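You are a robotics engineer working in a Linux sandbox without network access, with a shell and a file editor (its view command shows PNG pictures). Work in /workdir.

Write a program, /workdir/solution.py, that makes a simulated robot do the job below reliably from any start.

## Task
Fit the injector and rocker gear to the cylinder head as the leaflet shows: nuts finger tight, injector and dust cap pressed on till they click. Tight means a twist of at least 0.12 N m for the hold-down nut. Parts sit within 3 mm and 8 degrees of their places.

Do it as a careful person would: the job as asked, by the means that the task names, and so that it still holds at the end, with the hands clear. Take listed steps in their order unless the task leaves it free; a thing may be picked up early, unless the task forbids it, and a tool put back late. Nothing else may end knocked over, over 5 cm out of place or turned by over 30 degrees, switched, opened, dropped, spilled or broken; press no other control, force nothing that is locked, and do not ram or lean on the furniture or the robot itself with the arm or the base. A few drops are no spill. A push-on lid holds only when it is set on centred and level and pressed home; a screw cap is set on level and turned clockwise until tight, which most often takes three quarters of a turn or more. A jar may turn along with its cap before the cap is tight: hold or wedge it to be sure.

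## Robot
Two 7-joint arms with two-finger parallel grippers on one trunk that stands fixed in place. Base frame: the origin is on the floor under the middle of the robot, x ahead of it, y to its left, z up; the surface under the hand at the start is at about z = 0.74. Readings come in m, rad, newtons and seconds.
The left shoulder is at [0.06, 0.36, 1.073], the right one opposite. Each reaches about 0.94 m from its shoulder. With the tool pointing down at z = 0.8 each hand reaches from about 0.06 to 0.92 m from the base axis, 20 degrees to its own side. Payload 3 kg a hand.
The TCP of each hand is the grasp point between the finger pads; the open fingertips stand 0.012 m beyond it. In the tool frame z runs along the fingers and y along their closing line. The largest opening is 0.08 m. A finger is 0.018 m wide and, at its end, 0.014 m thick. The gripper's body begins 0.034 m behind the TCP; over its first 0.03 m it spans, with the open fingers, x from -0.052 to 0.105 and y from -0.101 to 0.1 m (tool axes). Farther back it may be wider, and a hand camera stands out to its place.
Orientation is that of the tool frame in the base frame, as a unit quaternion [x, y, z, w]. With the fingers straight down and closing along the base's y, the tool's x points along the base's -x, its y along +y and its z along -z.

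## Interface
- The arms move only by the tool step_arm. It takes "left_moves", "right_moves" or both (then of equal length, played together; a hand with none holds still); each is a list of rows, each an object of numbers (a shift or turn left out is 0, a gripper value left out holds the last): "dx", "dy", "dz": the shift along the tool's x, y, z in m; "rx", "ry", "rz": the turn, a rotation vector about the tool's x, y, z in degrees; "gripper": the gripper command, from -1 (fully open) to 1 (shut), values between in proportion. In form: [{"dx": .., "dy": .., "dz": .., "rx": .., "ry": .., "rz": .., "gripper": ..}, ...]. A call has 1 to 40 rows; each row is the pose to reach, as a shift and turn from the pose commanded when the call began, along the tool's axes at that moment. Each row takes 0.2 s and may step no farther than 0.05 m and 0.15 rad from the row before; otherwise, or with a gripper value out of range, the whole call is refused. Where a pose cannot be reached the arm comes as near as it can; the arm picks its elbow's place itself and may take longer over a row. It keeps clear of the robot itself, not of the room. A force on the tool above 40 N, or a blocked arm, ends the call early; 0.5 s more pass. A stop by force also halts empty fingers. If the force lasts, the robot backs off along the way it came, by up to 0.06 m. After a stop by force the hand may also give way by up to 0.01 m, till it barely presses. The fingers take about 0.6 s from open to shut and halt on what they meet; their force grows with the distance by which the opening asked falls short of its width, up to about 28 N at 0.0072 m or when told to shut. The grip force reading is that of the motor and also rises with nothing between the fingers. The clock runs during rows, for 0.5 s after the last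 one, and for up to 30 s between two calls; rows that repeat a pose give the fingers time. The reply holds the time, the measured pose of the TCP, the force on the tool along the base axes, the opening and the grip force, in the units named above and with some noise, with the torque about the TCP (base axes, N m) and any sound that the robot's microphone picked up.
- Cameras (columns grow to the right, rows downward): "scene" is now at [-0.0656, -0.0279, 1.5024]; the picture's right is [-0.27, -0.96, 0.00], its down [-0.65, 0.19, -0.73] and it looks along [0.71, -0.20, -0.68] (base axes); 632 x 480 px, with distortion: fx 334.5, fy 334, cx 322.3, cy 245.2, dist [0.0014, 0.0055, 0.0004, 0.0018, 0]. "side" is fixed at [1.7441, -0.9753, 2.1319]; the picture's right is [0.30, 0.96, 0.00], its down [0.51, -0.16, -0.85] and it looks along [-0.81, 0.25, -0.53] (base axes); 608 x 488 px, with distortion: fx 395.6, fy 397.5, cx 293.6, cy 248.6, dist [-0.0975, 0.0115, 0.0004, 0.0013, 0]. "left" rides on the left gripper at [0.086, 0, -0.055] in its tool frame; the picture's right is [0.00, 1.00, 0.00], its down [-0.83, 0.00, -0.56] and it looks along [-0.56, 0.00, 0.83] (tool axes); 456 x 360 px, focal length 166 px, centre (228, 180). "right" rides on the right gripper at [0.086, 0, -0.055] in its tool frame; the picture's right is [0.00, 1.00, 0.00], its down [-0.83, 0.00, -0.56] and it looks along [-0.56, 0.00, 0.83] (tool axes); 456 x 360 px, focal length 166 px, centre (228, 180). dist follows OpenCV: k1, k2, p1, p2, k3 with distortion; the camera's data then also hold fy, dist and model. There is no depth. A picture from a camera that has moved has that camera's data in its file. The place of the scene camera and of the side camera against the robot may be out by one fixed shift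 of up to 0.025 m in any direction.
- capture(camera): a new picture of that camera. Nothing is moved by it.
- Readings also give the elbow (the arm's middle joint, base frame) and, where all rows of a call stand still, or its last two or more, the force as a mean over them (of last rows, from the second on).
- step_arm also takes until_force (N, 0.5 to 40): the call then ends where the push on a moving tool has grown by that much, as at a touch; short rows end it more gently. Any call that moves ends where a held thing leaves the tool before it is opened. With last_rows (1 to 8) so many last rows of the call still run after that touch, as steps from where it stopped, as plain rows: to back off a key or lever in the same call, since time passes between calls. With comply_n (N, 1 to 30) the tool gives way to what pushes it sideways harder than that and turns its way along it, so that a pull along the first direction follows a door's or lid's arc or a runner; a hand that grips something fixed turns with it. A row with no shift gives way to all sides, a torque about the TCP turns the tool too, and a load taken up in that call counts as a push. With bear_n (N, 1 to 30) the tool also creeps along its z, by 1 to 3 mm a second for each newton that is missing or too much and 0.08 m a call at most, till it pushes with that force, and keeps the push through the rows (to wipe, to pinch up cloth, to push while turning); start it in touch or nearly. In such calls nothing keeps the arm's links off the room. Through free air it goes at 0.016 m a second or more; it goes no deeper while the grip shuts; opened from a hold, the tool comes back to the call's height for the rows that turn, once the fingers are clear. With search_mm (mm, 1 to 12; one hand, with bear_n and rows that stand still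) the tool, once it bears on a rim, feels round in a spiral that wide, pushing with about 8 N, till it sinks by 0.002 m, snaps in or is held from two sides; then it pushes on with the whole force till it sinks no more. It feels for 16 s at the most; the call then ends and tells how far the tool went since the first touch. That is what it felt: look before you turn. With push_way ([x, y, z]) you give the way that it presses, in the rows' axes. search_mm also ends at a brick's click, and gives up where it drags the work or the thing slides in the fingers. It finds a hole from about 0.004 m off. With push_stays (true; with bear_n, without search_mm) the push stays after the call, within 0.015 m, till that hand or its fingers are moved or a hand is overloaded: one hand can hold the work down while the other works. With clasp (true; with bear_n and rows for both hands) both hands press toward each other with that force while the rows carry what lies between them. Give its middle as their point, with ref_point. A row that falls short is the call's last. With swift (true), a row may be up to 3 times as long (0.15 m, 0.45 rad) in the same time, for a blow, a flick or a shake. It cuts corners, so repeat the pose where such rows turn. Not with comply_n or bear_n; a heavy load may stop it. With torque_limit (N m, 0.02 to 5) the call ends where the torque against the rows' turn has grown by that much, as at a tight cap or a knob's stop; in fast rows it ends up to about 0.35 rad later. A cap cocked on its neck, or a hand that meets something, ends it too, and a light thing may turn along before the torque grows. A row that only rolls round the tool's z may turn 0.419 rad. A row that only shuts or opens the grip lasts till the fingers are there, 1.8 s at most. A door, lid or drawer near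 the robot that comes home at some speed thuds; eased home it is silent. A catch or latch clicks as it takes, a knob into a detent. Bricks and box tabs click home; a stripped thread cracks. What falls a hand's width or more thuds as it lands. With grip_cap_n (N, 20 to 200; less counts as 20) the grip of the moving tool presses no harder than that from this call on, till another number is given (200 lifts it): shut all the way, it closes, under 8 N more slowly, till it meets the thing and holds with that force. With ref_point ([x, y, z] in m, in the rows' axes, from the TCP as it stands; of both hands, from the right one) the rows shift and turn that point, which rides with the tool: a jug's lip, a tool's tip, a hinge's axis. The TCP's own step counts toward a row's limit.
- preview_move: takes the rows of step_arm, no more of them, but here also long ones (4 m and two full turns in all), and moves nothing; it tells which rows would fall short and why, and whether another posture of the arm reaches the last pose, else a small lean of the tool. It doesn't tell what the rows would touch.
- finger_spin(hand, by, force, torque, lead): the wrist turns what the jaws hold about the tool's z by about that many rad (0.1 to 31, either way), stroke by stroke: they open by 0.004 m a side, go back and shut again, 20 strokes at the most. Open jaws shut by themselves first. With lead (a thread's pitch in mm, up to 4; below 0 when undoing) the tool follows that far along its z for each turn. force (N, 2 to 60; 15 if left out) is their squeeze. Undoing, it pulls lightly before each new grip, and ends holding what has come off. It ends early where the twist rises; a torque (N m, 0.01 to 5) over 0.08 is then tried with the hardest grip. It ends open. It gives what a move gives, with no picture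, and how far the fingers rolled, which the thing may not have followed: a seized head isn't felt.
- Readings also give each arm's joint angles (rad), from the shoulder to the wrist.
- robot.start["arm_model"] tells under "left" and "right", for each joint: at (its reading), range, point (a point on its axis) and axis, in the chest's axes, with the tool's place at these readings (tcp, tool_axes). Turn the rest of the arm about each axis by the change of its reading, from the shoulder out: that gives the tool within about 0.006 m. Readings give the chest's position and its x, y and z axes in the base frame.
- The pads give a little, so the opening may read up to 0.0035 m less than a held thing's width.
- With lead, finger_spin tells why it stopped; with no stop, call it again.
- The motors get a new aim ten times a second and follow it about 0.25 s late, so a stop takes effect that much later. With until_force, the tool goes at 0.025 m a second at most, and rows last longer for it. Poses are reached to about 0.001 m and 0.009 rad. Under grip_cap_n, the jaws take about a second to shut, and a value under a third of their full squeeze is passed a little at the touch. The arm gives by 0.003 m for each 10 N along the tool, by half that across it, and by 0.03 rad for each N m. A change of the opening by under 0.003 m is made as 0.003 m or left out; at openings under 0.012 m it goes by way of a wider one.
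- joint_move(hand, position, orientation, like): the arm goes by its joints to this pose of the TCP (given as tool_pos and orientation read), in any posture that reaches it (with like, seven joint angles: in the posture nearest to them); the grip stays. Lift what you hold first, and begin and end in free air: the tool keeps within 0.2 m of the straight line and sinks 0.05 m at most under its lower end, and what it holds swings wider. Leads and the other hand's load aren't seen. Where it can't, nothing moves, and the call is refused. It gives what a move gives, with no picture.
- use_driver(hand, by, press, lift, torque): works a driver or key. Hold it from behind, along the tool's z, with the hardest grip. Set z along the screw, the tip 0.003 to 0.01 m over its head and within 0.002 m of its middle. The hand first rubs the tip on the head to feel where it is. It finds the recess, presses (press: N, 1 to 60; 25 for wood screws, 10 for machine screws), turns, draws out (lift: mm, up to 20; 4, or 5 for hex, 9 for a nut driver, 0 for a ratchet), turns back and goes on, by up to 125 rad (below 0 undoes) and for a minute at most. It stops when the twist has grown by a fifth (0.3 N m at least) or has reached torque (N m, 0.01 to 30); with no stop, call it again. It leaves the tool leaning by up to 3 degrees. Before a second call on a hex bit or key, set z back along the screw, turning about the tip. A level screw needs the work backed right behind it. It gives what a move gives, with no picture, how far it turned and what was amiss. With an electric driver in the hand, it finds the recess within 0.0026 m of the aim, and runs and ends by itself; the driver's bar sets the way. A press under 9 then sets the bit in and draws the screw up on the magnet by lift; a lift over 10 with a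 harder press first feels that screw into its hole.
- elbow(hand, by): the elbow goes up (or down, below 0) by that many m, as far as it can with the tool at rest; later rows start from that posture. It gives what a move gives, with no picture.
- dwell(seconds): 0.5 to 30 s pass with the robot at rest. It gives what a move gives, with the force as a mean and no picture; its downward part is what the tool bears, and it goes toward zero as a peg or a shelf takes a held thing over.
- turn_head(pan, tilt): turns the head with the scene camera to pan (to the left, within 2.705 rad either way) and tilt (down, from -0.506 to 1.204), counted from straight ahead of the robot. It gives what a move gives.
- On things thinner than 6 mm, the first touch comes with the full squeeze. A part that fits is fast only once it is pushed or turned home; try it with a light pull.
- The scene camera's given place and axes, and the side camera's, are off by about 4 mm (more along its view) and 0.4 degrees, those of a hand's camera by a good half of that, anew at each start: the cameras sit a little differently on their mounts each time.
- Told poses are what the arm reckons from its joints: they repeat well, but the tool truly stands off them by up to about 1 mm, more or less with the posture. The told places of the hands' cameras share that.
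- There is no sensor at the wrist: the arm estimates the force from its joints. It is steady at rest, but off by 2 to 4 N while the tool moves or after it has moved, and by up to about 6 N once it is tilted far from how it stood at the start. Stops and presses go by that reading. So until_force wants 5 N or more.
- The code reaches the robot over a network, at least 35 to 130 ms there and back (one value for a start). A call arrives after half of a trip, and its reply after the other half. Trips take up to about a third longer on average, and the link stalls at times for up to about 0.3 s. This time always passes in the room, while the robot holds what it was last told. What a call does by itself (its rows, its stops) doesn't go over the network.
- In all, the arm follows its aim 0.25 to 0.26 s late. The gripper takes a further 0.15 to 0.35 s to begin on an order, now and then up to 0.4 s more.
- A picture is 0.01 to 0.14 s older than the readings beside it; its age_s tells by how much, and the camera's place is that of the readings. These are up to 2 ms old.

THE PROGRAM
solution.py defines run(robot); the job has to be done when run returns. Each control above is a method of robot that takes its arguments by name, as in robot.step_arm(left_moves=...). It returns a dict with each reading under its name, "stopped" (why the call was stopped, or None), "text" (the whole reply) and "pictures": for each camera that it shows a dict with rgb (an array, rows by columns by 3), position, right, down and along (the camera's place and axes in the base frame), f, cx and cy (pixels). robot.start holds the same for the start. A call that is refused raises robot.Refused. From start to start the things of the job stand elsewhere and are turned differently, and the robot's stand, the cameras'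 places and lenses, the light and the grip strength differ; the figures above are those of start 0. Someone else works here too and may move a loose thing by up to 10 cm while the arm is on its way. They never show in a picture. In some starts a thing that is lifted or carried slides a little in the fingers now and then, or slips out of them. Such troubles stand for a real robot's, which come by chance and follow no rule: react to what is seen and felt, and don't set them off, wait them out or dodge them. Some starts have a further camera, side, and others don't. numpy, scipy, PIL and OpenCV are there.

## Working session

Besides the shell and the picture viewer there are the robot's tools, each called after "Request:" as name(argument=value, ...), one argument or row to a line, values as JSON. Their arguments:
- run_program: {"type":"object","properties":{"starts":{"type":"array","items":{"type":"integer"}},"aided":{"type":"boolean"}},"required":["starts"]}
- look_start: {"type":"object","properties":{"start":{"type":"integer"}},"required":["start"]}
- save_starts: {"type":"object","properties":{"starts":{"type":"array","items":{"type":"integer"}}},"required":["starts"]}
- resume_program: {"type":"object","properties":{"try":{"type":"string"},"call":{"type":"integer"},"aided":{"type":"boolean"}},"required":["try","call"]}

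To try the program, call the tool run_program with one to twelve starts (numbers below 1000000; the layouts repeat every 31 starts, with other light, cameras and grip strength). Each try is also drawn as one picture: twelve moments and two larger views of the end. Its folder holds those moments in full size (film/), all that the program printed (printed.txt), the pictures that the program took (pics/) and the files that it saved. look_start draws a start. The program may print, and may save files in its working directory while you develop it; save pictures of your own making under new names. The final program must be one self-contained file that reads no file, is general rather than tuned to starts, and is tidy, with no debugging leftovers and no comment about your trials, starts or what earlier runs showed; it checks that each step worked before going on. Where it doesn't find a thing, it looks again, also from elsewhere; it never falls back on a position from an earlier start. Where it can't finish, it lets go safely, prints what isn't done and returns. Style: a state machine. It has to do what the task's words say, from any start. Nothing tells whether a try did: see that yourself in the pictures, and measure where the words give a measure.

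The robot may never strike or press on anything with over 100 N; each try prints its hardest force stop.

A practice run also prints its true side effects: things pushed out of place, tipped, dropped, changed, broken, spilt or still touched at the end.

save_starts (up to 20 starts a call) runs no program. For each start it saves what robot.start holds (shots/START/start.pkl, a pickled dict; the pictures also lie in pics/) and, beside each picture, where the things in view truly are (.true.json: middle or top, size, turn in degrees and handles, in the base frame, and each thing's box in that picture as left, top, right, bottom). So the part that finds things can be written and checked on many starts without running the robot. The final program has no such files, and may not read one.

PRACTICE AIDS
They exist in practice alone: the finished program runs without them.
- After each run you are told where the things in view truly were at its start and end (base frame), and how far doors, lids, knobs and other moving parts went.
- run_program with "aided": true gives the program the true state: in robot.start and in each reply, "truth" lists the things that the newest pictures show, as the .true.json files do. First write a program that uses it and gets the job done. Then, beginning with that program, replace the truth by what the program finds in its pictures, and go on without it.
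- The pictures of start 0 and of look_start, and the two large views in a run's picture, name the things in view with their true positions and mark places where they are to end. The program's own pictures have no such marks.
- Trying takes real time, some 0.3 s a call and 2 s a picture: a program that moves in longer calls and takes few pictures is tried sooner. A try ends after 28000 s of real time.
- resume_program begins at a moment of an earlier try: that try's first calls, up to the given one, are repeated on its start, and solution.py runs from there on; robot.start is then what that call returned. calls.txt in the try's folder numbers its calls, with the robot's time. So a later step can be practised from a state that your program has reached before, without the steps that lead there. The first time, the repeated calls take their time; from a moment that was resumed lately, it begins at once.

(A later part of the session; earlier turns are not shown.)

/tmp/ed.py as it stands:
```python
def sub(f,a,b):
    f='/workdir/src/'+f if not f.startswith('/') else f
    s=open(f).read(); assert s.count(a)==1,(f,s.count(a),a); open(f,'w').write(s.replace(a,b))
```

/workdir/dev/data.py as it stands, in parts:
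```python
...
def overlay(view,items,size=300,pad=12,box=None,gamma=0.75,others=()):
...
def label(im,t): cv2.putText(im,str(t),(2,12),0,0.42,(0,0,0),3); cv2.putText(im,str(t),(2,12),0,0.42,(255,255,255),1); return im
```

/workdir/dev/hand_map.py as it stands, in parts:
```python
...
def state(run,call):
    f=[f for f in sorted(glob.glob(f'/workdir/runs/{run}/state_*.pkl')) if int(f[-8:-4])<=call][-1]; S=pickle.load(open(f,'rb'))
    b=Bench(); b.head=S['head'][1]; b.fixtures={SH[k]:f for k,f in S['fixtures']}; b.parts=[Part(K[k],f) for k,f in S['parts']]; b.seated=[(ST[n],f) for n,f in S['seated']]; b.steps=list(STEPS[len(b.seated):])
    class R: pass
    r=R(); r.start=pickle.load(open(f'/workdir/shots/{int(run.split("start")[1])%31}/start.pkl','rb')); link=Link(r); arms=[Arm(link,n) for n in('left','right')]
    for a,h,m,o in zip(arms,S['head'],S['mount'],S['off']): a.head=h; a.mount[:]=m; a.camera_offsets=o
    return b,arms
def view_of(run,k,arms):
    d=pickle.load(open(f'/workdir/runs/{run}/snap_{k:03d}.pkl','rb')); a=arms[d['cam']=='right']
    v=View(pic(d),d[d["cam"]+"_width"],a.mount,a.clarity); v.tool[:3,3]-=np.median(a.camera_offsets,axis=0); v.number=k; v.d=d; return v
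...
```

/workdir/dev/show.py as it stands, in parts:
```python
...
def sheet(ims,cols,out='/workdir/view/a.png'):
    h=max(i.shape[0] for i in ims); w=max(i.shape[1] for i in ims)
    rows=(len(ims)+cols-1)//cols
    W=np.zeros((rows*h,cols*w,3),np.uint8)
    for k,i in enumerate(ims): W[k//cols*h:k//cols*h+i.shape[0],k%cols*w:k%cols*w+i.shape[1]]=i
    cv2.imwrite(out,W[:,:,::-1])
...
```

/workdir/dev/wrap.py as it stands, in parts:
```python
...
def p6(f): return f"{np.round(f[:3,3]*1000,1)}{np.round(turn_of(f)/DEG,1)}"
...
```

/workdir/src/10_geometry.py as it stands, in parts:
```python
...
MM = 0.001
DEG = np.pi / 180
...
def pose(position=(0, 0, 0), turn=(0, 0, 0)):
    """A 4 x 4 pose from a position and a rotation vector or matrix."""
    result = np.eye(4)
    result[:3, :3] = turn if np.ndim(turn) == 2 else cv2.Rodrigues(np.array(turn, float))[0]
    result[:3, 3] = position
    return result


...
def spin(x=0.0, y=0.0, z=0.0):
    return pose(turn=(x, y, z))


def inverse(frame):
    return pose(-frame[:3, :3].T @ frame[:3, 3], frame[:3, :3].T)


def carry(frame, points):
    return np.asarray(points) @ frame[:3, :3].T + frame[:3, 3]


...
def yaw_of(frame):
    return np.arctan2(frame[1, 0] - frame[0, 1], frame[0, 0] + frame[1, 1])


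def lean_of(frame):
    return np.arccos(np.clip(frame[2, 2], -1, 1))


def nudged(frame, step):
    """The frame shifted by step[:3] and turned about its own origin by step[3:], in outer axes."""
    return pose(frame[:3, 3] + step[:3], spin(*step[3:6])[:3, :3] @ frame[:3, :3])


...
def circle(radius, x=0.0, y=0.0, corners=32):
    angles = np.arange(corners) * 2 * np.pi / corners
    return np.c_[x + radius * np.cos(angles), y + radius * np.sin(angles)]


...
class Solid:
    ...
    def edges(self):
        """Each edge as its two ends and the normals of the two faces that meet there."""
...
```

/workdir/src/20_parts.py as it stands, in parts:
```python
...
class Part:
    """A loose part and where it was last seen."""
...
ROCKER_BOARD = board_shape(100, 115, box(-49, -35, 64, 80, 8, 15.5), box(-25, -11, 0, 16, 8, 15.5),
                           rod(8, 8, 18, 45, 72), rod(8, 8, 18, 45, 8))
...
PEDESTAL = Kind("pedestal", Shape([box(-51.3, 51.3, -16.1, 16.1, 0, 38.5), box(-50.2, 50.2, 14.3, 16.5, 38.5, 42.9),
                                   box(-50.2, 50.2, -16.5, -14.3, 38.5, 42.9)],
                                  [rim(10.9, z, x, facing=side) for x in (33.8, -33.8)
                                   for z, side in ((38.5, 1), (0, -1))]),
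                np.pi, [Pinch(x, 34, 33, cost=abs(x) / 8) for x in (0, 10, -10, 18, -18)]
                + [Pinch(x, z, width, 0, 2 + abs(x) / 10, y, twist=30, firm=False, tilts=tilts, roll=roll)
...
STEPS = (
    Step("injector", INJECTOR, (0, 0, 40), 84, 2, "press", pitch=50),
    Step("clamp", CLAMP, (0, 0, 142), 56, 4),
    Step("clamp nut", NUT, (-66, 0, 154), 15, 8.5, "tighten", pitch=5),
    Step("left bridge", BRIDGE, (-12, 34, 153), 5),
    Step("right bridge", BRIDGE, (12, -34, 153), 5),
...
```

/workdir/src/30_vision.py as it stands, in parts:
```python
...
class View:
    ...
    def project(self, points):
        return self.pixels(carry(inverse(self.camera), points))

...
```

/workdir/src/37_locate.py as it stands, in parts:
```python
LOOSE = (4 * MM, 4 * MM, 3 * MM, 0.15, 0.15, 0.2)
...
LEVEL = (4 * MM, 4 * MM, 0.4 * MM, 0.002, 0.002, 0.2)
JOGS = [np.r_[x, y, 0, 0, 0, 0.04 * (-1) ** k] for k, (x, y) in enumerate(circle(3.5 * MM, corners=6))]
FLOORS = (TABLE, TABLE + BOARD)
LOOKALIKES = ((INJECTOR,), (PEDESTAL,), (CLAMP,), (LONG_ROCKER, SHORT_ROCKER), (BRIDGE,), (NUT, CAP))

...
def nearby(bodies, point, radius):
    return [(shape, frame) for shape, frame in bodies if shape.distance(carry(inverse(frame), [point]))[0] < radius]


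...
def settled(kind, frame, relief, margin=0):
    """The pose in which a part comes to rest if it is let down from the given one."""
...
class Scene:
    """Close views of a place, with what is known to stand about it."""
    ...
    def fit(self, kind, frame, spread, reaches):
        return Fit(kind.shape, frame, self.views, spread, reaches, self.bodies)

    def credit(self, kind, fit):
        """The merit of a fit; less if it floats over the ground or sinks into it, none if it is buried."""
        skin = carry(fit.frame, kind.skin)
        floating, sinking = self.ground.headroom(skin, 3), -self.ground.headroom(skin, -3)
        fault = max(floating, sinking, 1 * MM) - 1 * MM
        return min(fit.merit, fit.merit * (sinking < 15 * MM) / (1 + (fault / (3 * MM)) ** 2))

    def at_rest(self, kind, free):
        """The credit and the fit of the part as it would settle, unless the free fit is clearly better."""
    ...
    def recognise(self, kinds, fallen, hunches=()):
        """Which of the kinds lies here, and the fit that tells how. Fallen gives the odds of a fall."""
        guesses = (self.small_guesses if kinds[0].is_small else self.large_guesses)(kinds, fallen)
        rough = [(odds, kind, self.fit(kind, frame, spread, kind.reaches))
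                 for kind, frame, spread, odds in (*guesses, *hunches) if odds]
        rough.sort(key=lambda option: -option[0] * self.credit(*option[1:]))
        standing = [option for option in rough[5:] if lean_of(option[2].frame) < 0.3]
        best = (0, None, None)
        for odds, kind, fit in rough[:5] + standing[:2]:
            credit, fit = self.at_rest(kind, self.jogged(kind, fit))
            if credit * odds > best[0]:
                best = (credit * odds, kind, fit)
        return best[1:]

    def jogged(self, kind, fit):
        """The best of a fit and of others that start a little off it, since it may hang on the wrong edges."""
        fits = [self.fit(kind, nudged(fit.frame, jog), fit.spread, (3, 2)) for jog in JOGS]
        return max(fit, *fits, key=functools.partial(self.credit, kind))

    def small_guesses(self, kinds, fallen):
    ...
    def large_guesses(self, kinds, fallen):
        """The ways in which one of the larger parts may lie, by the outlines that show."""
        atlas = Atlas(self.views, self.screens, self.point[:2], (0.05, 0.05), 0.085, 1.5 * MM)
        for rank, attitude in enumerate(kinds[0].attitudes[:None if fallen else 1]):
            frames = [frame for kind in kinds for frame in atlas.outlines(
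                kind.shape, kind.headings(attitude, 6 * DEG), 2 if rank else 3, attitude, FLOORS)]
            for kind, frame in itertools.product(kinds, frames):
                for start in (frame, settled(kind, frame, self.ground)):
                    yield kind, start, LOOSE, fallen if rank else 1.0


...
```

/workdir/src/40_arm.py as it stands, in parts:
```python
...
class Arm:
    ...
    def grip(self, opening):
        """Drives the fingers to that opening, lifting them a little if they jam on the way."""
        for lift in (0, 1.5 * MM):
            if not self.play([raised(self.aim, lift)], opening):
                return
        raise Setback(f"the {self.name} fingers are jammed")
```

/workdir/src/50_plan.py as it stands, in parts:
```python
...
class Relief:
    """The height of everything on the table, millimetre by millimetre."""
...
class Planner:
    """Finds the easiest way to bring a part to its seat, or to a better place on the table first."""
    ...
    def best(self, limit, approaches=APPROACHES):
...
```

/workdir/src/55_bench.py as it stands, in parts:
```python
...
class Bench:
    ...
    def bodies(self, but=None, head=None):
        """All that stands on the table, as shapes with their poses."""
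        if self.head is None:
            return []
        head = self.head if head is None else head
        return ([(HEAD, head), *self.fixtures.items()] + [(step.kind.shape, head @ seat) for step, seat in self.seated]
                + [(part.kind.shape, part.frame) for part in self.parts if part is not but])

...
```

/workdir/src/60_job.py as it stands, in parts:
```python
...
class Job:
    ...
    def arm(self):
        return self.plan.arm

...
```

```bash
cd /workdir; grep -n "pedestal" runs/024_start166/log.txt | cut -c1-220 | sed -n 3,24p; cat > /tmp/t1.py <<'E'
exec(open('/workdir/dev/hand_map.py').read())
run='024_start166'
b,arms=state(run,520)
for a in arms: a.clarity=0.65
b.parts=[p for p in b.parts if p.kind is not PEDESTAL]
for nums in ([117,118],[119,120]):
    views=[view_of(run,k,arms) for k in nums]
    t=[t for t in views[-1].d['truth'] if t['name']=='rocker pedestal'][0]; print(t['centre'],t['tilt'],t['yaw'])
    point=np.array(t['centre'])+(0.004,-0.005,0)
    t0=time.time(); k,fit=Scene(views,point,nearby(b.bodies(),point,0.25)).recognise((PEDESTAL,),0.9)
    print(nums,fit.certainty,(carry(fit.frame,k.shape.middle)-t['centre'])*1000,lean_of(fit.frame)/DEG,time.time()-t0)
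    part=Part(k,fit.frame); b.parts.append(part)
    t0=time.time(); pl=Planner(arms,part,STEPS[5],Relief(b.bodies(part))).best(66); print(pl and (pl.cost,pl.arm.name,pl.grip.pitch/DEG,pl.to_seat,lean_of(pl.target)/DEG),time.time()-t0); b.parts.remove(part)
E
python3 /tmp/t1.py
```

```text
130:== choose [pedestal] #398 t=799 cpu=144 mb=224 pic 102
131:== inspect [pedestal] #398 t=799 cpu=145 mb=224 pic 102 plan right cost 1.2 pitch -4 x 0 depth 3.2 open 45 seat True lean 4
132:  follow d=1.2 pedestal v[102, 103] sup 0.59 moved [ 0.  -0.   0.8][-0. -0. -0.] at [ 540.1 -144.3  740.8] lean 0 err [ 0.1 -0.3  1.2] true tilt 0 yaw -87.0
133:== pick [pedestal] #404 t=808 cpu=145 mb=224 pic 104
136:  see_held pedestal v[104] sup 0.42  change [-0.1  0.1 -0.4][ 0.   0.2 -0.1] err [-0.3 -0.9  0.8] true tilt 0 yaw -87.0
137:== align [pedestal] #412 t=816 cpu=146 mb=224 pic 105
140:== recover [pedestal] #413 t=818 cpu=146 mb=224 pic 105
142:== find_again [pedestal] #415 t=820 cpu=146 mb=224 pic 105
144:== survey [pedestal] #421 t=828 cpu=150 mb=224 pic 107
145:== find_parts [pedestal] #454 t=878 cpu=151 mb=224 pic 117
148:  recognise pedestal v[121, 122] sup 0.34 moved [1.3 0.9 2.5][-0.4 -7.4 -0.2] at [1039.1  588.2  742.7] lean 7 err [352.4 709.4  -4. ] true tilt 97 yaw -67.0
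149:  recognise pedestal v[123, 124] sup 0.31 moved [ 0.3 -0.2  0.3][-0.1  1.2 -2.3] at [1029.2  566.   739.8] lean 4 err [346.8 686.9  -6.9] true tilt 97 yaw -67.0
151:== choose [pedestal] #489 t=951 cpu=169 mb=224 pic 127
152:  EXC Setback('no pedestal can be gripped where it lies')
153:== recover [pedestal] #489 t=951 cpu=193 mb=224 pic 127
154:== choose [pedestal] #489 t=951 cpu=193 mb=224 pic 127
155:== survey [pedestal] #489 t=951 cpu=193 mb=224 pic 127
156:== find_parts [pedestal] #522 t=1024 cpu=194 mb=224 pic 137
159:  recognise pedestal v[141, 142] sup 0.33 moved [-0.1 -1.3  0.7][-0.   0.  -0.2] at [300.1 628.8 740.8] lean 0 err [-383.9  749.8   -5.8] true tilt 97 yaw -67.0
160:  recognise pedestal v[143, 144] sup 0.34 moved [ 0.1  0.3 -0.2][ 0.   0.  -0.5] at [301.2 629.3 739.8] lean 0 err [-382.8  750.3   -6.7] true tilt 97 yaw -67.0
162:== choose [pedestal] #556 t=1086 cpu=211 mb=224 pic 147
163:== inspect [pedestal] #556 t=1086 cpu=212 mb=224 pic 147 plan left cost 0.5 pitch 0 x 0 depth 3.2 open 45 seat True lean 0
[0.684, -0.121, 0.768] 97 -67.0
[117, 118] 0.24719002105166257 [-35.72 -10.46   2.06] 94.10964212843506 3.561051368713379
(np.float64(32.397273860892156), 'right', np.float64(-45.0), False, np.float64(90.0)) 7.430150747299194
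[0.684, -0.121, 0.768] 97 -67.0
[119, 120] 0.3950857004363598 [ 4.12  7.95 -3.92] 89.47875223206007 3.632500410079956
(np.float64(35.4587730050344), 'right', np.float64(45.0), False, np.float64(90.00000000000001)) 7.6498095989227295
```

```bash
cd /workdir; cat dev/show_fit.py; cat dev/show.py | head -60
```

```text
# usage: show_fit.py run snap... : the snapshots with the logged fits drawn in
exec(open('/workdir/dev/hand_map.py').read())
run=sys.argv[1]; F=pickle.load(open(f'/workdir/runs/{run}/fits.pkl','rb')); ims=[]
size=int(os.environ.get('SIZE',300)); pad=int(os.environ.get('PAD',25))
for k in map(int,sys.argv[2:]):
    d=pickle.load(open(f'/workdir/runs/{run}/snap_{k:03d}.pkl','rb'))
    fits=[f for f in F if k in f[1] and f[0]!='head']
    if not fits: ims.append(label(cv2.resize(pic(d)['rgb'][::-1,::-1],None,fx=size/456,fy=size/456).copy(),f'{k}')); continue
    name,nums,frame,cams=fits[-1]; tool,mount=cams[nums.index(k)]
    v=View(pic(d),d[d['cam']+'_width'],mount,0.65); v.tool=tool
    ims.append(label(overlay(v,[(K[name].shape,frame)],size=size,pad=pad),f'{k} {d["tag"]}'))
sheet(ims,int(os.environ.get('COLS',4)))
import pickle,glob,cv2,numpy as np,sys
def load(run):
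    d=glob.glob(f'/workdir/runs/{run:03d}_*')[0] if isinstance(run,int) else run
    return [pickle.load(open(f,'rb')) for f in sorted(glob.glob(d+'/snap_*.pkl'))]
def pic(d): return d['pictures'][d['cam']]
def sheet(ims,cols,out='/workdir/view/a.png'):
    h=max(i.shape[0] for i in ims); w=max(i.shape[1] for i in ims)
    rows=(len(ims)+cols-1)//cols
    W=np.zeros((rows*h,cols*w,3),np.uint8)
    for k,i in enumerate(ims): W[k//cols*h:k//cols*h+i.shape[0],k%cols*w:k%cols*w+i.shape[1]]=i
    cv2.imwrite(out,W[:,:,::-1])
def zoom(im,box,s,flip=True,gamma=1.0):
    x0,y0,x1,y1=box
    c=im[y0:y1,x0:x1]
    if flip: c=c[::-1,::-1]
    c=cv2.resize(np.ascontiguousarray(c),None,fx=s,fy=s,interpolation=cv2.INTER_CUBIC)
    if gamma!=1: c=(255*(c/255.)**gamma).astype(np.uint8)
    return c
```

```bash
cd /workdir; cat > /tmp/t2.py <<'E'
exec(open('/workdir/dev/hand_map.py').read())
run='024_start166'
b,arms=state(run,520)
ims=[]
for k in (105,106,117,118,119,120):
    v=view_of(run,k,arms); im=v.rgb.copy(); p=v.project(np.array([0.684,-0.121,0.768])); cv2.circle(im,tuple(int(x) for x in p),3,(255,0,0),-1); ims.append(label(im[::-1,::-1].copy(),str(k)))
sheet(ims,3)
print(b.head[:3,3],yaw_of(b.head)/DEG)
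E
python3 /tmp/t2.py; sed -n 140,148p runs/024_start166/log.txt | cut -c1-200
```

```text
[0.64 0.04 0.74] -0.03239685630630783
== recover [pedestal] #413 t=818 cpu=146 mb=224 pic 105
  #414 t=819 step_a r n=1  pos=[615.9 -65.4 970.8] F=[-0.2, -2.4, -1.1] w=41.3 g=0.1  
== find_again [pedestal] #415 t=820 cpu=146 mb=224 pic 105
  recognise nothing at [615.5 -65.  770.1]
== survey [pedestal] #421 t=828 cpu=150 mb=224 pic 107
== find_parts [pedestal] #454 t=878 cpu=151 mb=224 pic 117
  recognise nothing at [ 652.5 -132.5  761.4]
  recognise nothing at [ 680.  -120.   769.4]
  recognise pedestal v[121, 122] sup 0.34 moved [1.3 0.9 2.5][-0.4 -7.4 -0.2] at [1039.1  588.2  742.7] lean 7 err [352.4 709.4  -4. ] true tilt 97 yaw -67.0
```

View /workdir/view/a.png

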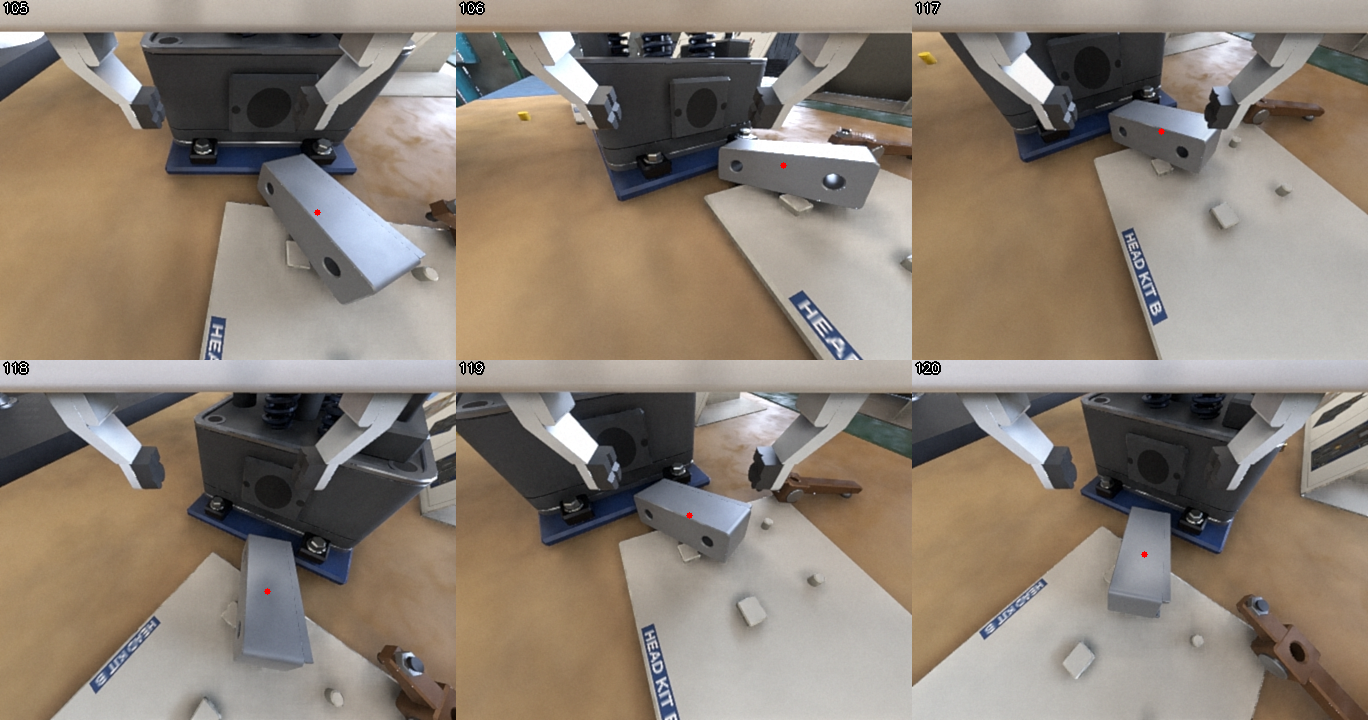

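```bash
cd /workdir; cat > /tmp/t3.py <<'E'
exec(open('/workdir/dev/hand_map.py').read())
run='024_start166'
b,arms=state(run,520)
for a in arms: a.clarity=0.65
b.parts=[p for p in b.parts if p.kind is not PEDESTAL]
C=np.array([0.684,-0.121,0.768]); ims=[]
for nums in ([105,106],[117,118],[119,120]):
    views=[view_of(run,k,arms) for k in nums]
    point=C+(0.004,-0.005,0); S=Scene(views,point,nearby(b.bodies(),point,0.25))
    G=list(S.large_guesses((PEDESTAL,),0.9)); R=[]
    for kind,frame,spread,odds in G:
        f=S.fit(kind,frame,spread,kind.reaches); R.append((S.credit(kind,f),f.merit,f,frame))
    R.sort(key=lambda r:-r[1])
    print(nums)
    for c,m,f,fr in R[:6]: print(f'  cr {c:.0f} me {m:.0f} cert {f.certainty:.2f} start {(carry(fr,kind.shape.middle)-C)*1000} lean {lean_of(fr)/DEG:.0f} yaw {np.arctan2(fr[1,0],fr[0,0])/DEG:.0f} -> {(carry(f.frame,kind.shape.middle)-C)*1000} lean {lean_of(f.frame)/DEG:.0f} yaw {np.arctan2(f.frame[1,0],f.frame[0,0])/DEG:.0f} rise {np.arcsin(f.frame[2,0])/DEG:.0f}')
    k,fit=S.recognise((PEDESTAL,),0.9); print('  final',fit.certainty,(carry(fit.frame,kind.shape.middle)-C)*1000)
    for v in views: ims.append(overlay(v,[(PEDESTAL.shape,R[0][2].frame)],size=300,pad=25))
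sheet(ims,3)
E
python3 /tmp/t3.py
```

```text
[105, 106]
  cr -40 me -40 cert 0.36 start [ 1.   1.  -3.5] lean 90 yaw -60 -> [-0.3   1.06 -0.95] lean 90 yaw -61 rise 3
  cr -44 me -44 cert 0.36 start [ 1.    1.   -3.39] lean 90 yaw -60 -> [-0.23  1.11 -1.02] lean 90 yaw -61 rise 3
  cr -63 me -63 cert 0.20 start [-30.5  -14.    -6.55] lean 180 yaw 120 -> [-28.61 -13.24  -7.46] lean 177 yaw 119 rise -3
  cr -80 me -80 cert 0.29 start [-5.    2.5   1.45] lean 0 yaw 120 -> [-2.42  1.74  0.76] lean 2 yaw 120 rise -1
  cr -86 me -86 cert 0.22 start [-23.  -14.  -11.5] lean 90 yaw 120 -> [-23.49 -14.46  -9.46] lean 86 yaw 122 rise 2
  cr -90 me -90 cert 0.26 start [-4.99  2.49  1.75] lean 0 yaw 120 -> [-3.11  1.8   1.17] lean 1 yaw 120 rise -1Traceback (most recent call last):
  File "/tmp/t3.py", line 16, in <module>
    k,fit=S.recognise((PEDESTAL,),0.9); print('  final',fit.certainty,(carry(fit.frame,kind.shape.middle)-C)*1000)
                                                        ^^^^^^^^^^^^^
AttributeError: 'NoneType' object has no attribute 'certainty'
```

View /workdir/view/a.png

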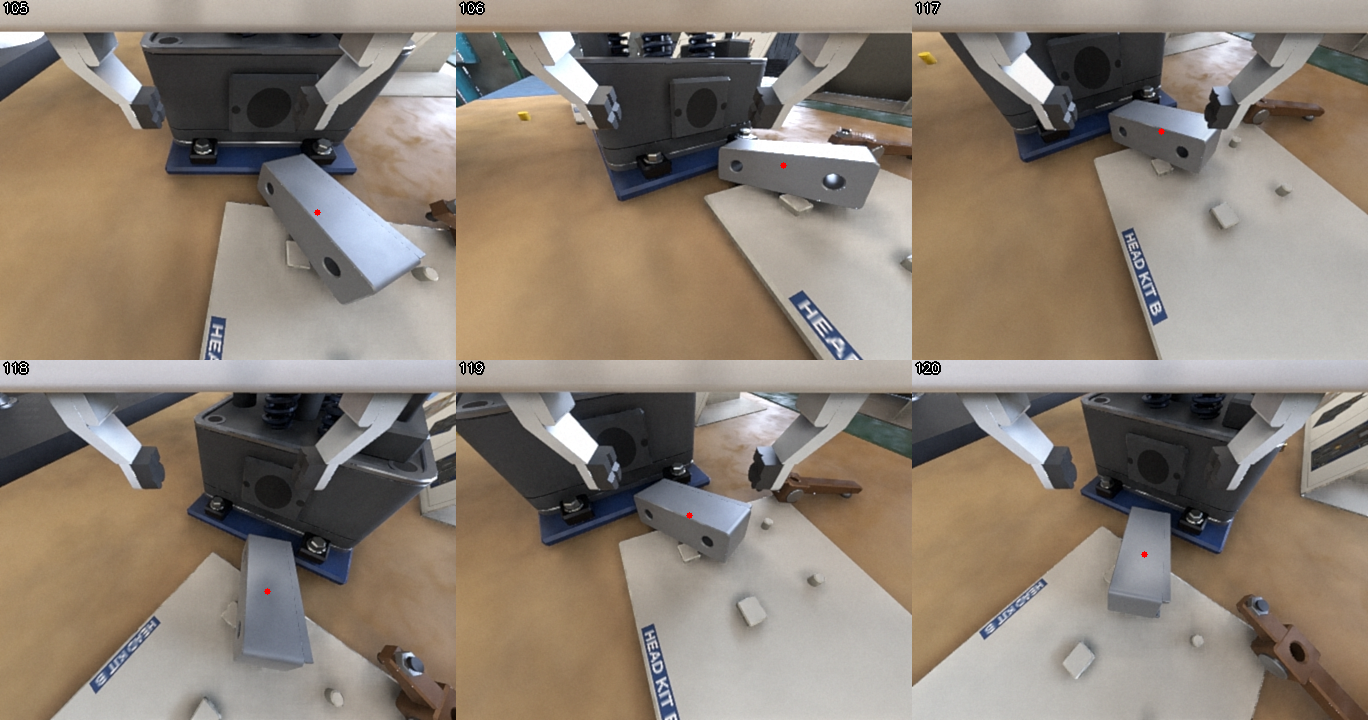

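```bash
cd /workdir; sed -i "s/; print('  final',fit.certainty,(carry(fit.frame,kind.shape.middle)-C)\*1000)/; print('  final',fit and (fit.certainty,(carry(fit.frame,kind.shape.middle)-C)*1000))/; s/R\[:6\]/R[:3]/" /tmp/t3.py; python3 /tmp/t3.py
```

```text
[105, 106]
  cr -40 me -40 cert 0.36 start [ 1.   1.  -3.5] lean 90 yaw -60 -> [-0.3   1.06 -0.95] lean 90 yaw -61 rise 3
  cr -44 me -44 cert 0.36 start [ 1.    1.   -3.39] lean 90 yaw -60 -> [-0.23  1.11 -1.02] lean 90 yaw -61 rise 3
  cr -63 me -63 cert 0.20 start [-30.5  -14.    -6.55] lean 180 yaw 120 -> [-28.61 -13.24  -7.46] lean 177 yaw 119 rise -3
  final None
[117, 118]
  cr -12 me -12 cert 0.36 start [-3.5   2.5   1.45] lean 180 yaw -66 -> [-2.52  3.62  0.68] lean 177 yaw -66 rise 1
  cr -13 me -13 cert 0.35 start [-3.51  2.51  1.75] lean 180 yaw -66 -> [-2.43  3.47  0.81] lean 177 yaw -66 rise 0
  cr -19 me -19 cert 0.32 start [-3.5  2.5 -3.5] lean 90 yaw -66 -> [-2.48  2.64 -4.68] lean 90 yaw -66 rise 0
  final (np.float64(0.24719002105166257), array([-35.72, -10.46,   2.06]))
[119, 120]
  cr -3 me -3 cert 0.36 start [ 4.    8.5  -3.34] lean 89 yaw 114 -> [ 3.36  6.35 -1.32] lean 93 yaw 114 rise -2
  cr -3 me -3 cert 0.36 start [ 4.   8.5 -3.5] lean 90 yaw 114 -> [ 3.33  6.28 -1.37] lean 93 yaw 114 rise -2
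  cr -33 me -33 cert 0.26 start [-8.    1.    1.45] lean 180 yaw 120 -> [-7.2  -0.86  4.32] lean 176 yaw 120 rise -3
  final (np.float64(0.3950857004363598), array([ 4.12,  7.95, -3.92]))
```

View /workdir/view/a.png

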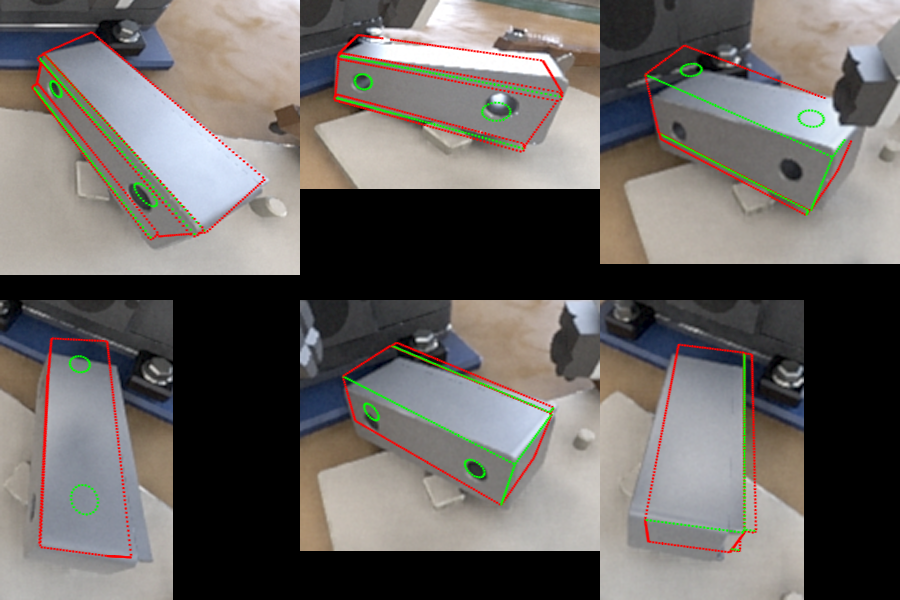

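```bash
cd /workdir; cat > /tmp/t4.py <<'E'
exec(open('/workdir/dev/hand_map.py').read())
run='024_start166'
b,arms=state(run,520)
ims=[]
for k in (105,119,120):
    v=view_of(run,k,arms); ims.append(overlay(v,[(ROCKER_BOARD,b.fixtures[ROCKER_BOARD])],size=456,pad=5))
sheet(ims,3)
print([t for t in v.d['truth'] if 'board' in t['name'] or 'kit' in t['name'] or 'pedestal' in t['name']]); print(p6(b.fixtures[ROCKER_BOARD]))
E
python3 /tmp/t4.py
```

```text
[{'name': 'rocker pedestal', 'centre': [0.684, -0.121, 0.768], 'size': [0.104, 0.033, 0.043], 'yaw': -67.0, 'tilt': 97, 'foot_top_z': [0.74, 0.795]}, {'name': 'head kit board', 'centre': [0.697, -0.229, 0.749], 'size': [0.23, 0.2, 0.018], 'yaw': -98.0, 'tilt': 0, 'foot_top_z': [0.74, 0.758]}, {'name': 'head kit board', 'centre': [0.618, 0.299, 0.788], 'size': [0.2, 0.19, 0.096], 'yaw': -89.0, 'tilt': 0, 'foot_top_z': [0.74, 0.836]}]
[ 696.6 -228.3  739.8][ 0.  0. -8.]
```

View /workdir/view/a.png

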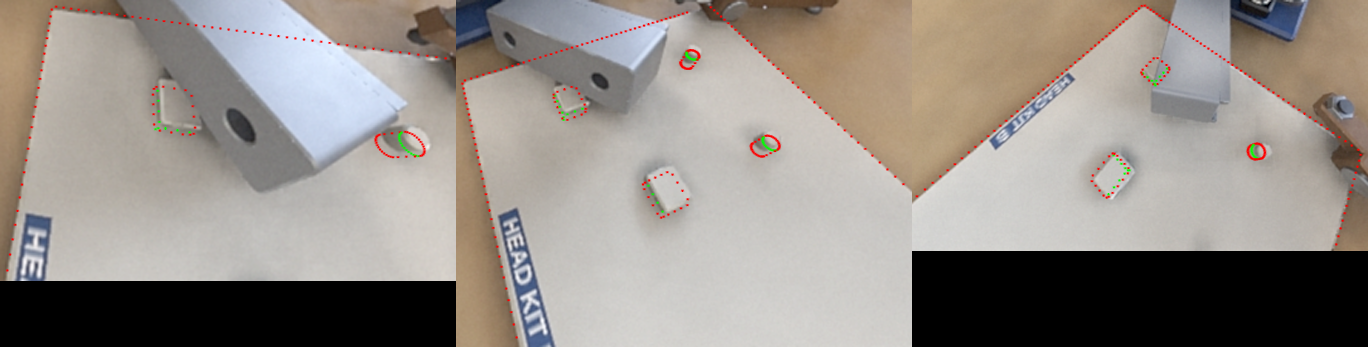

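```bash
cd /workdir; cat > /tmp/t3.py <<'E'
exec(open('/workdir/dev/hand_map.py').read())
run='024_start166'
b,arms=state(run,520)
for a in arms: a.clarity=0.65
b.parts=[p for p in b.parts if p.kind is not PEDESTAL]
C=np.array([0.684,-0.121,0.768]); ims=[]
def txt(f): return f'me {f.merit:.0f} cr {S.credit(kind,f):.0f} cert {f.certainty:.2f} {(carry(f.frame,kind.shape.middle)-C)*1000} lean {lean_of(f.frame)/DEG:.0f} yaw {np.arctan2(f.frame[1,0],f.frame[0,0])/DEG:.0f} rise {np.arcsin(f.frame[2,0])/DEG:.0f}'
for nums in ([105,106],[117,118],[119,120]):
    views=[view_of(run,k,arms) for k in nums]
    point=C+(0.004,-0.005,0); S=Scene(views,point,nearby(b.bodies(),point,0.25))
    G=list(S.large_guesses((PEDESTAL,),0.9)); R=[]
    for kind,frame,spread,odds in G:
        f=S.fit(kind,frame,spread,kind.reaches); R.append((S.credit(kind,f),f.merit,f,frame))
    R.sort(key=lambda r:-r[1])
    print(nums,len(R)); out=[]
    for c,m,f,fr in R[:10]:
        t0=time.time(); s0=txt(f)
        for rnd in range(3):
            mid=pose(carry(f.frame,kind.shape.middle))
            fits=[S.fit(kind,mid@spin(x,y,0)@inverse(mid)@f.frame,LOOSE,(10,)+kind.reaches) for x,y in circle(0.15,corners=6)]
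            g=max(fits,key=lambda f:f.merit)
            if g.merit<f.merit+5: break
            f=g
        print('  ',s0,'->',txt(f),rnd,f'{time.time()-t0:.1f}s'); out.append(f)
    f=max(out,key=lambda f:f.merit)
    for v in views: ims.append(overlay(v,[(PEDESTAL.shape,f.frame)],size=300,pad=25))
sheet(ims,3)
E
python3 /tmp/t3.py
```

```text
[105, 106] 18
   me -40 cr -40 cert 0.36 [-0.3   1.06 -0.95] lean 90 yaw -61 rise 3 -> me 114 cr 114 cert 0.49 [-2.12 -1.14  1.38] lean 88 yaw -67 rise 11 2 1.1s
   me -44 cr -44 cert 0.36 [-0.23  1.11 -1.02] lean 90 yaw -61 rise 3 -> me 113 cr 113 cert 0.49 [-2.18 -1.09  1.41] lean 88 yaw -67 rise 10 2 1.1s
   me -63 cr -63 cert 0.20 [-28.61 -13.24  -7.46] lean 177 yaw 119 rise -3 -> me 178 cr 0 cert 0.42 [-18.51  -8.63  -8.28] lean 145 yaw 113 rise -11 2 0.7s
   me -80 cr -80 cert 0.29 [-2.42  1.74  0.76] lean 2 yaw 120 rise -1 -> me 125 cr 73 cert 0.40 [-2.88 -1.07  1.53] lean 10 yaw 114 rise -10 1 0.7s
   me -86 cr -86 cert 0.22 [-23.49 -14.46  -9.46] lean 86 yaw 122 rise 2 -> me 98 cr 0 cert 0.34 [-20.35 -10.84  -9.6 ] lean 65 yaw 125 rise 7 2 0.8s
   me -90 cr -90 cert 0.26 [-3.11  1.8   1.17] lean 1 yaw 120 rise -1 -> me 158 cr 87 cert 0.46 [-3.5   0.25  1.27] lean 10 yaw 114 rise -10 1 0.7s
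   me -91 cr -91 cert 0.28 [-20.24  23.06  24.26] lean 87 yaw 15 rise -87 -> me -91 cr -91 cert 0.28 [-20.24  23.06  24.26] lean 87 yaw 15 rise -87 0 0.3s
   me -97 cr -97 cert 0.36 [-11.49  -2.41   5.63] lean 169 yaw 118 rise -10 -> me 121 cr 103 cert 0.53 [-7.05 -2.13  3.94] lean 169 yaw 112 rise -11 1 0.6s
   me -115 cr -115 cert 0.14 [ 38.78 -55.11   5.32] lean 7 yaw 22 rise -6 -> me -41 cr -41 cert 0.25 [ 46.95 -49.94   7.22] lean 21 yaw 22 rise -20 2 0.8s
   me -126 cr -126 cert 0.19 [-31.53 -24.39  23.08] lean 90 yaw 120 rise -90 -> me -82 cr -82 cert 0.24 [-29.63 -20.33  22.85] lean 84 yaw 40 rise -61 2 0.8s
[117, 118] 18
   me -12 cr -12 cert 0.36 [-2.52  3.62  0.68] lean 177 yaw -66 rise 1 -> me 44 cr 4 cert 0.36 [-2.96  5.83 -4.6 ] lean 170 yaw -67 rise 10 2 0.8s
   me -13 cr -13 cert 0.35 [-2.43  3.47  0.81] lean 177 yaw -66 rise 0 -> me 76 cr 9 cert 0.49 [-0.1  -0.6  -3.53] lean 170 yaw -67 rise 10 2 0.8s
   me -19 cr -19 cert 0.32 [-2.48  2.64 -4.68] lean 90 yaw -66 rise 0 -> me 139 cr 139 cert 0.55 [-2.21 -0.84  0.91] lean 88 yaw -67 rise 11 1 0.7s
   me -28 cr -28 cert 0.28 [-33.36 -13.71  -4.38] lean 93 yaw 114 rise 1 -> me 47 cr 43 cert 0.33 [-33.   -14.23   1.8 ] lean 90 yaw 113 rise -11 1 0.6s
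   me -28 cr -28 cert 0.26 [ -4.53 -34.61  23.57] lean 91 yaw -113 rise -88 -> me -28 cr -28 cert 0.26 [ -4.53 -34.61  23.57] lean 91 yaw -113 rise -88 0 0.2s
   me -31 cr -31 cert 0.33 [-1.02  2.65  0.04] lean 82 yaw -66 rise 3 -> me 150 cr 150 cert 0.52 [ 1.36  1.25 -2.3 ] lean 86 yaw -67 rise 9 1 0.7s
   me -58 cr -58 cert 0.28 [-32.86 -13.5    0.14] lean 89 yaw 113 rise -7 -> me 84 cr 84 cert 0.36 [-33.89 -14.39   2.78] lean 94 yaw 113 rise -10 1 0.6s
   me -91 cr -91 cert 0.14 [ 45.56 -51.71  -5.9 ] lean 177 yaw 30 rise -1 -> me -91 cr -91 cert 0.14 [ 45.56 -51.71  -5.9 ] lean 177 yaw 30 rise -1 0 0.2s
   me -111 cr -111 cert 0.28 [-2.87  3.71  0.94] lean 4 yaw 114 rise -2 -> me 25 cr 13 cert 0.40 [-1.2  -0.27  2.17] lean 11 yaw 113 rise -10 1 0.7s
   me -112 cr -112 cert 0.13 [ 14.86 -40.95  31.67] lean 90 yaw -70 rise -88 -> me -76 cr -76 cert 0.18 [ 14.65 -40.03  31.56] lean 79 yaw 67 rise -75 2 0.6s
[119, 120] 18
   me -3 cr -3 cert 0.36 [ 3.36  6.35 -1.32] lean 93 yaw 114 rise -2 -> me 189 cr 186 cert 0.60 [ 5.8   3.09 -2.24] lean 90 yaw 112 rise -10 1 0.6s
   me -3 cr -3 cert 0.36 [ 3.33  6.28 -1.37] lean 93 yaw 114 rise -2 -> me 189 cr 187 cert 0.60 [ 5.8   3.09 -2.23] lean 90 yaw 112 rise -10 1 0.6s
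   me -33 cr -33 cert 0.26 [-7.2  -0.86  4.32] lean 176 yaw 120 rise -3 -> me 33 cr 6 cert 0.42 [ 0.24 -0.33 -0.82] lean 168 yaw 114 rise -10 2 0.9s
   me -86 cr -86 cert 0.27 [-7.36 -1.59  6.67] lean 164 yaw 118 rise -2 -> me 89 cr 85 cert 0.48 [-5.13 -2.03  3.72] lean 164 yaw 113 rise -9 2 0.9s
   me -105 cr -105 cert 0.24 [ 13.75 -37.22  31.81] lean 88 yaw 86 rise -88 -> me -105 cr -105 cert 0.24 [ 13.75 -37.22  31.81] lean 88 yaw 86 rise -88 0 0.3s
   me -115 cr -115 cert 0.20 [ 14.21 -37.39  22.87] lean 90 yaw -124 rise -90 -> me -79 cr -79 cert 0.27 [ 13.04 -32.36  20.57] lean 79 yaw 153 rise -75 2 0.8s
   me -123 cr -123 cert 0.26 [ 9.24 10.42 -8.64] lean 10 yaw 114 rise -2 -> me -25 cr -25 cert 0.33 [ 8.99  6.55 -9.93] lean 14 yaw 113 rise -9 1 0.7s
   me -131 cr -131 cert 0.33 [ 38.68 -17.76   0.66] lean 88 yaw 22 rise -8 -> me -118 cr -118 cert 0.33 [ 37.24 -15.84  -4.44] lean 80 yaw 22 rise -13 2 1.1s
   me -136 cr -136 cert 0.28 [ 6.39 10.79 -0.3 ] lean 7 yaw 115 rise 5 -> me -24 cr -24 cert 0.34 [ 9.2   5.96 -9.78] lean 14 yaw 113 rise -9 2 1.0s
   me -139 cr -139 cert 0.20 [ 30.02 -38.66  32.18] lean 90 yaw 26 rise -87 -> me -139 cr -139 cert 0.20 [ 30.02 -38.66  32.18] lean 90 yaw 26 rise -87 0 0.3s
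```

View /workdir/view/a.png

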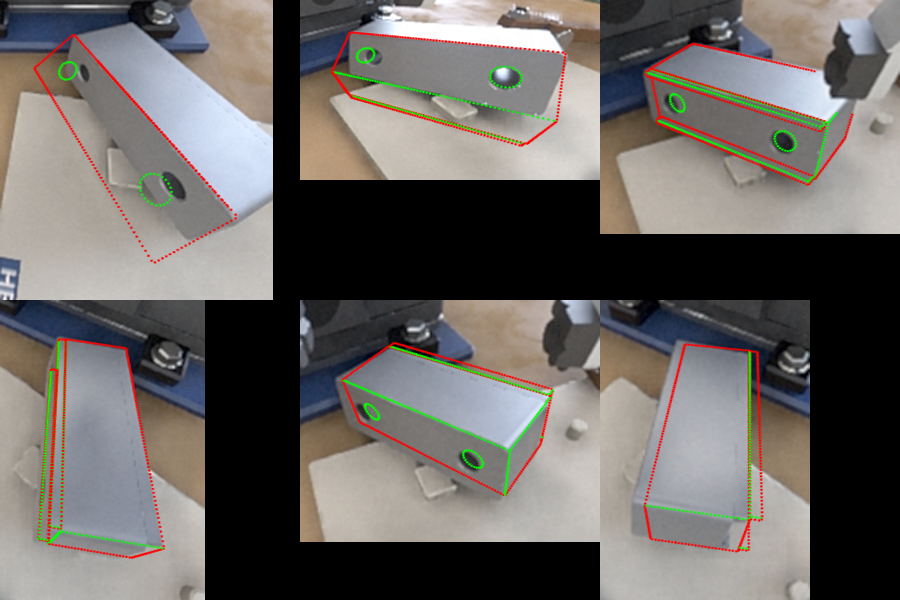

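```bash
cd /workdir; rm -rf /tmp/src_ctx9; cp -r src /tmp/src_ctx9; cat > /tmp/e1.py <<'E'
exec(open('/tmp/ed.py').read())
sub('37_locate.py','''JOGS = [np.r_[x, y, 0, 0, 0, 0.04 * (-1) ** k] for k, (x, y) in enumerate(circle(3.5 * MM, corners=6))]
''','''JOGS = [np.r_[x, y, 0, 0, 0, 0.04 * (-1) ** k] for k, (x, y) in enumerate(circle(3.5 * MM, corners=6))]
TIPS = [np.r_[0, 0, 0, x, y, 0] for x, y in circle(0.15, corners=6)]
''')
sub('37_locate.py','''            credit, fit = self.at_rest(kind, self.jogged(kind, fit))
''','''            credit, fit = self.at_rest(kind, self.jogged(kind, fit, bool(fallen) and not kind.is_small))
''')
sub('37_locate.py','''    def jogged(self, kind, fit):
        """The best of a fit and of others that start a little off it, since it may hang on the wrong edges."""
        fits = [self.fit(kind, nudged(fit.frame, jog), fit.spread, (3, 2)) for jog in JOGS]
        return max(fit, *fits, key=functools.partial(self.credit, kind))
''','''    def jogged(self, kind, fit, tumbled):
        """The best of a fit and of others that start a little off it, since it may hang on the wrong edges."""
        for _ in range(1 + 3 * tumbled):
            last, middle = fit, pose(carry(fit.frame, kind.shape.middle))
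            fits = [self.fit(kind, nudged(middle, jog) @ inverse(middle) @ fit.frame, fit.spread, reaches)
                    for jogs, reaches in ((JOGS, (3, 2)), (TIPS * tumbled, (8, 5, 3, 2))) for jog in jogs]
            fit = max(fit, *fits, key=functools.partial(self.credit, kind))
            if fit.merit < last.merit + 5:
                break
        return fit
''')
sub('37_locate.py','''                for start in (frame, settled(kind, frame, self.ground)):
                    yield kind, start, LOOSE, fallen if rank else 1.0
''','''                middle = pose(carry(frame, kind.shape.middle))
                starts = [frame, middle @ spin(z=np.pi) @ inverse(middle) @ frame][:1 + bool(rank)]
                for start in starts + [settled(kind, start, self.ground) for start in starts]:
                    yield kind, start, LOOSE, fallen if rank else 1.0
''')
E
python3 /tmp/e1.py; cat > /tmp/t5.py <<'E'
exec(open('/workdir/dev/hand_map.py').read())
run='024_start166'
b,arms=state(run,520)
for a in arms: a.clarity=0.65
b.parts=[p for p in b.parts if p.kind is not PEDESTAL]
C=np.array([0.684,-0.121,0.768]); ims=[]; kind=PEDESTAL
def txt(f): return f'me {f.merit:.0f} cr {S.credit(kind,f):.0f} cert {f.certainty:.2f} {(carry(f.frame,kind.shape.middle)-C)*1000} lean {lean_of(f.frame)/DEG:.0f} yaw {np.arctan2(f.frame[1,0],f.frame[0,0])/DEG:.0f} rise {np.arcsin(f.frame[2,0])/DEG:.0f}'
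for nums in ([105,106],[117,118],[119,120]):
    views=[view_of(run,k,arms) for k in nums]
    point=C+(0.004,-0.005,0); S=Scene(views,point,nearby(b.bodies(),point,0.25)); t0=time.time()
    k,f=S.recognise((PEDESTAL,),0.9); print(nums,f and txt(f),time.time()-t0)
    if f:
        for v in views: ims.append(overlay(v,[(PEDESTAL.shape,f.frame)],size=300,pad=25))
sheet(ims,3)
E
python3 /tmp/t5.py
```

```text
[105, 106] me 377 cr 377 cert 0.81 [-0.31 -0.45  0.59] lean 97 yaw 113 rise -10 11.792165994644165
[117, 118] me 245 cr 245 cert 0.72 [ 0.02 -0.14 -0.07] lean 97 yaw 113 rise -10 9.607172012329102
[119, 120] me 242 cr 242 cert 0.75 [ 0.39 -0.04  0.05] lean 96 yaw 113 rise -10 12.396368265151978
```

View /workdir/view/a.png

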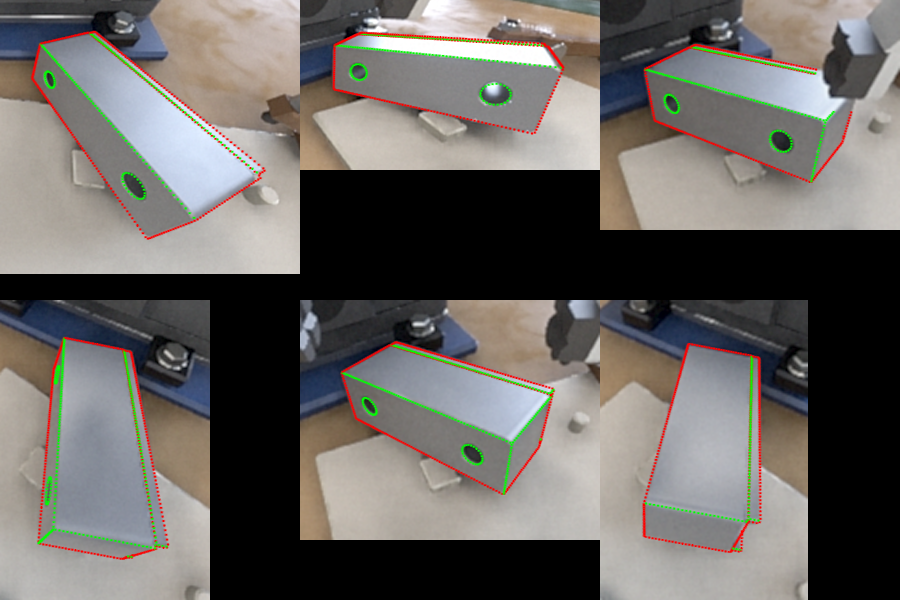

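```bash
cd /workdir; timeout 570 python3 dev/t_rec.py 0.05 024_start169 024_start182 024_start161 022 2>&1 | tail -40
```

```text
BAD 2/107 24 was pedestal 0.69 e=707 -> pedestal cert 0.51 err 720.0 lean 24/0
ok  2/107 40 was nut 0.54 e=4 -> nut cert 1.00 err 1.8 lean 0/0
ok  2/107 54 was dust cap 0.54 e=181 -> nut cert 0.97 err 1.7 lean 0/0
ok  2/107 66 was nut 0.51 e=4 -> nut cert 0.99 err 1.7 lean 0/0
ok  2/107 68 was nut 0.56 e=5 -> nut cert 1.04 err 1.7 lean 0/0
BAD 2/110 42 was dust cap 0.77 e=79 -> dust cap cert 0.77 err 78.7 lean 0/0
ok  2/111 24 was clamp 0.56 e=61 -> clamp cert 1.02 err 0.9 lean 12/13
ok  2/111 28 was long rocker 0.62 e=3 -> long rocker cert 0.77 err 0.7 lean 5/5
ok  2/111 66 was clamp 0.53 e=59 -> clamp cert 1.05 err 1.0 lean 12/13
ok  2/111 68 was clamp 0.53 e=59 -> clamp cert 1.01 err 1.1 lean 12/13
ok  2/115 30 was short rocker 0.62 e=266 -> long rocker cert 0.56 err 2.6 lean 1/0
ok  2/115 34 was long rocker 0.62 e=3 -> long rocker cert 0.62 err 2.1 lean 1/0
ok  2/115 36 was short rocker 0.46 e=205 -> long rocker cert 0.62 err 2.4 lean 0/0
ok  2/119 22 was pedestal 0.50 e=146 -> nothing
ok  2/119 24 was pedestal 0.58 e=146 -> nothing
ok  2/119 30 was pedestal 0.59 e=145 -> nothing
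BAD 2/120 32 was bridge 0.61 e=227 -> bridge cert 0.19 err 247.2 lean 3/0
BAD 2/120 34 was bridge 0.53 e=236 -> bridge cert 0.16 err 252.3 lean 2/0
BAD 2/120 36 was bridge 0.55 e=196 -> bridge cert 0.26 err 185.8 lean 16/0
BAD 2/120 38 was bridge 0.48 e=228 -> bridge cert 0.40 err 237.4 lean 0/0
ok  2/95 30 was pedestal 0.49 e=133 -> nothing
ok  2/95 32 was pedestal 0.42 e=119 -> nothing
ok  4/161 80 was bridge 0.50 e=6 -> bridge cert 0.74 err 0.7 lean 0/0
ok  4/169 48 was bridge 0.46 e=12 -> bridge cert 0.69 err 0.5 lean 0/0
BAD 4/169 131 was short rocker 0.61 e=7 -> short rocker cert 0.35 err 10.4 lean 47/177
BAD 4/182 36 was bridge 0.57 e=526 -> bridge cert 0.35 err 564.2 lean 25/0
BAD 4/182 38 was bridge 0.50 e=495 -> bridge cert 0.25 err 496.0 lean 27/0
ok  4/182 69 was bridge 0.54 e=27 -> bridge cert 0.68 err 2.1 lean 91/90
BAD 4/182 71 was bridge 0.78 e=5 -> bridge cert 0.57 err 5.0 lean 90/90
ok  4/182 91 was bridge 0.63 e=4 -> bridge cert 0.72 err 2.1 lean 91/90
BAD 4/182 93 was bridge 0.52 e=171 -> bridge cert 0.22 err 120.3 lean 105/90
BAD 4/182 95 was bridge 0.54 e=167 -> bridge cert 0.17 err 174.9 lean 18/90
ok  4/182 139 was bridge 0.76 e=3 -> bridge cert 0.79 err 0.7 lean 91/90
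44 56 3.3s each
```

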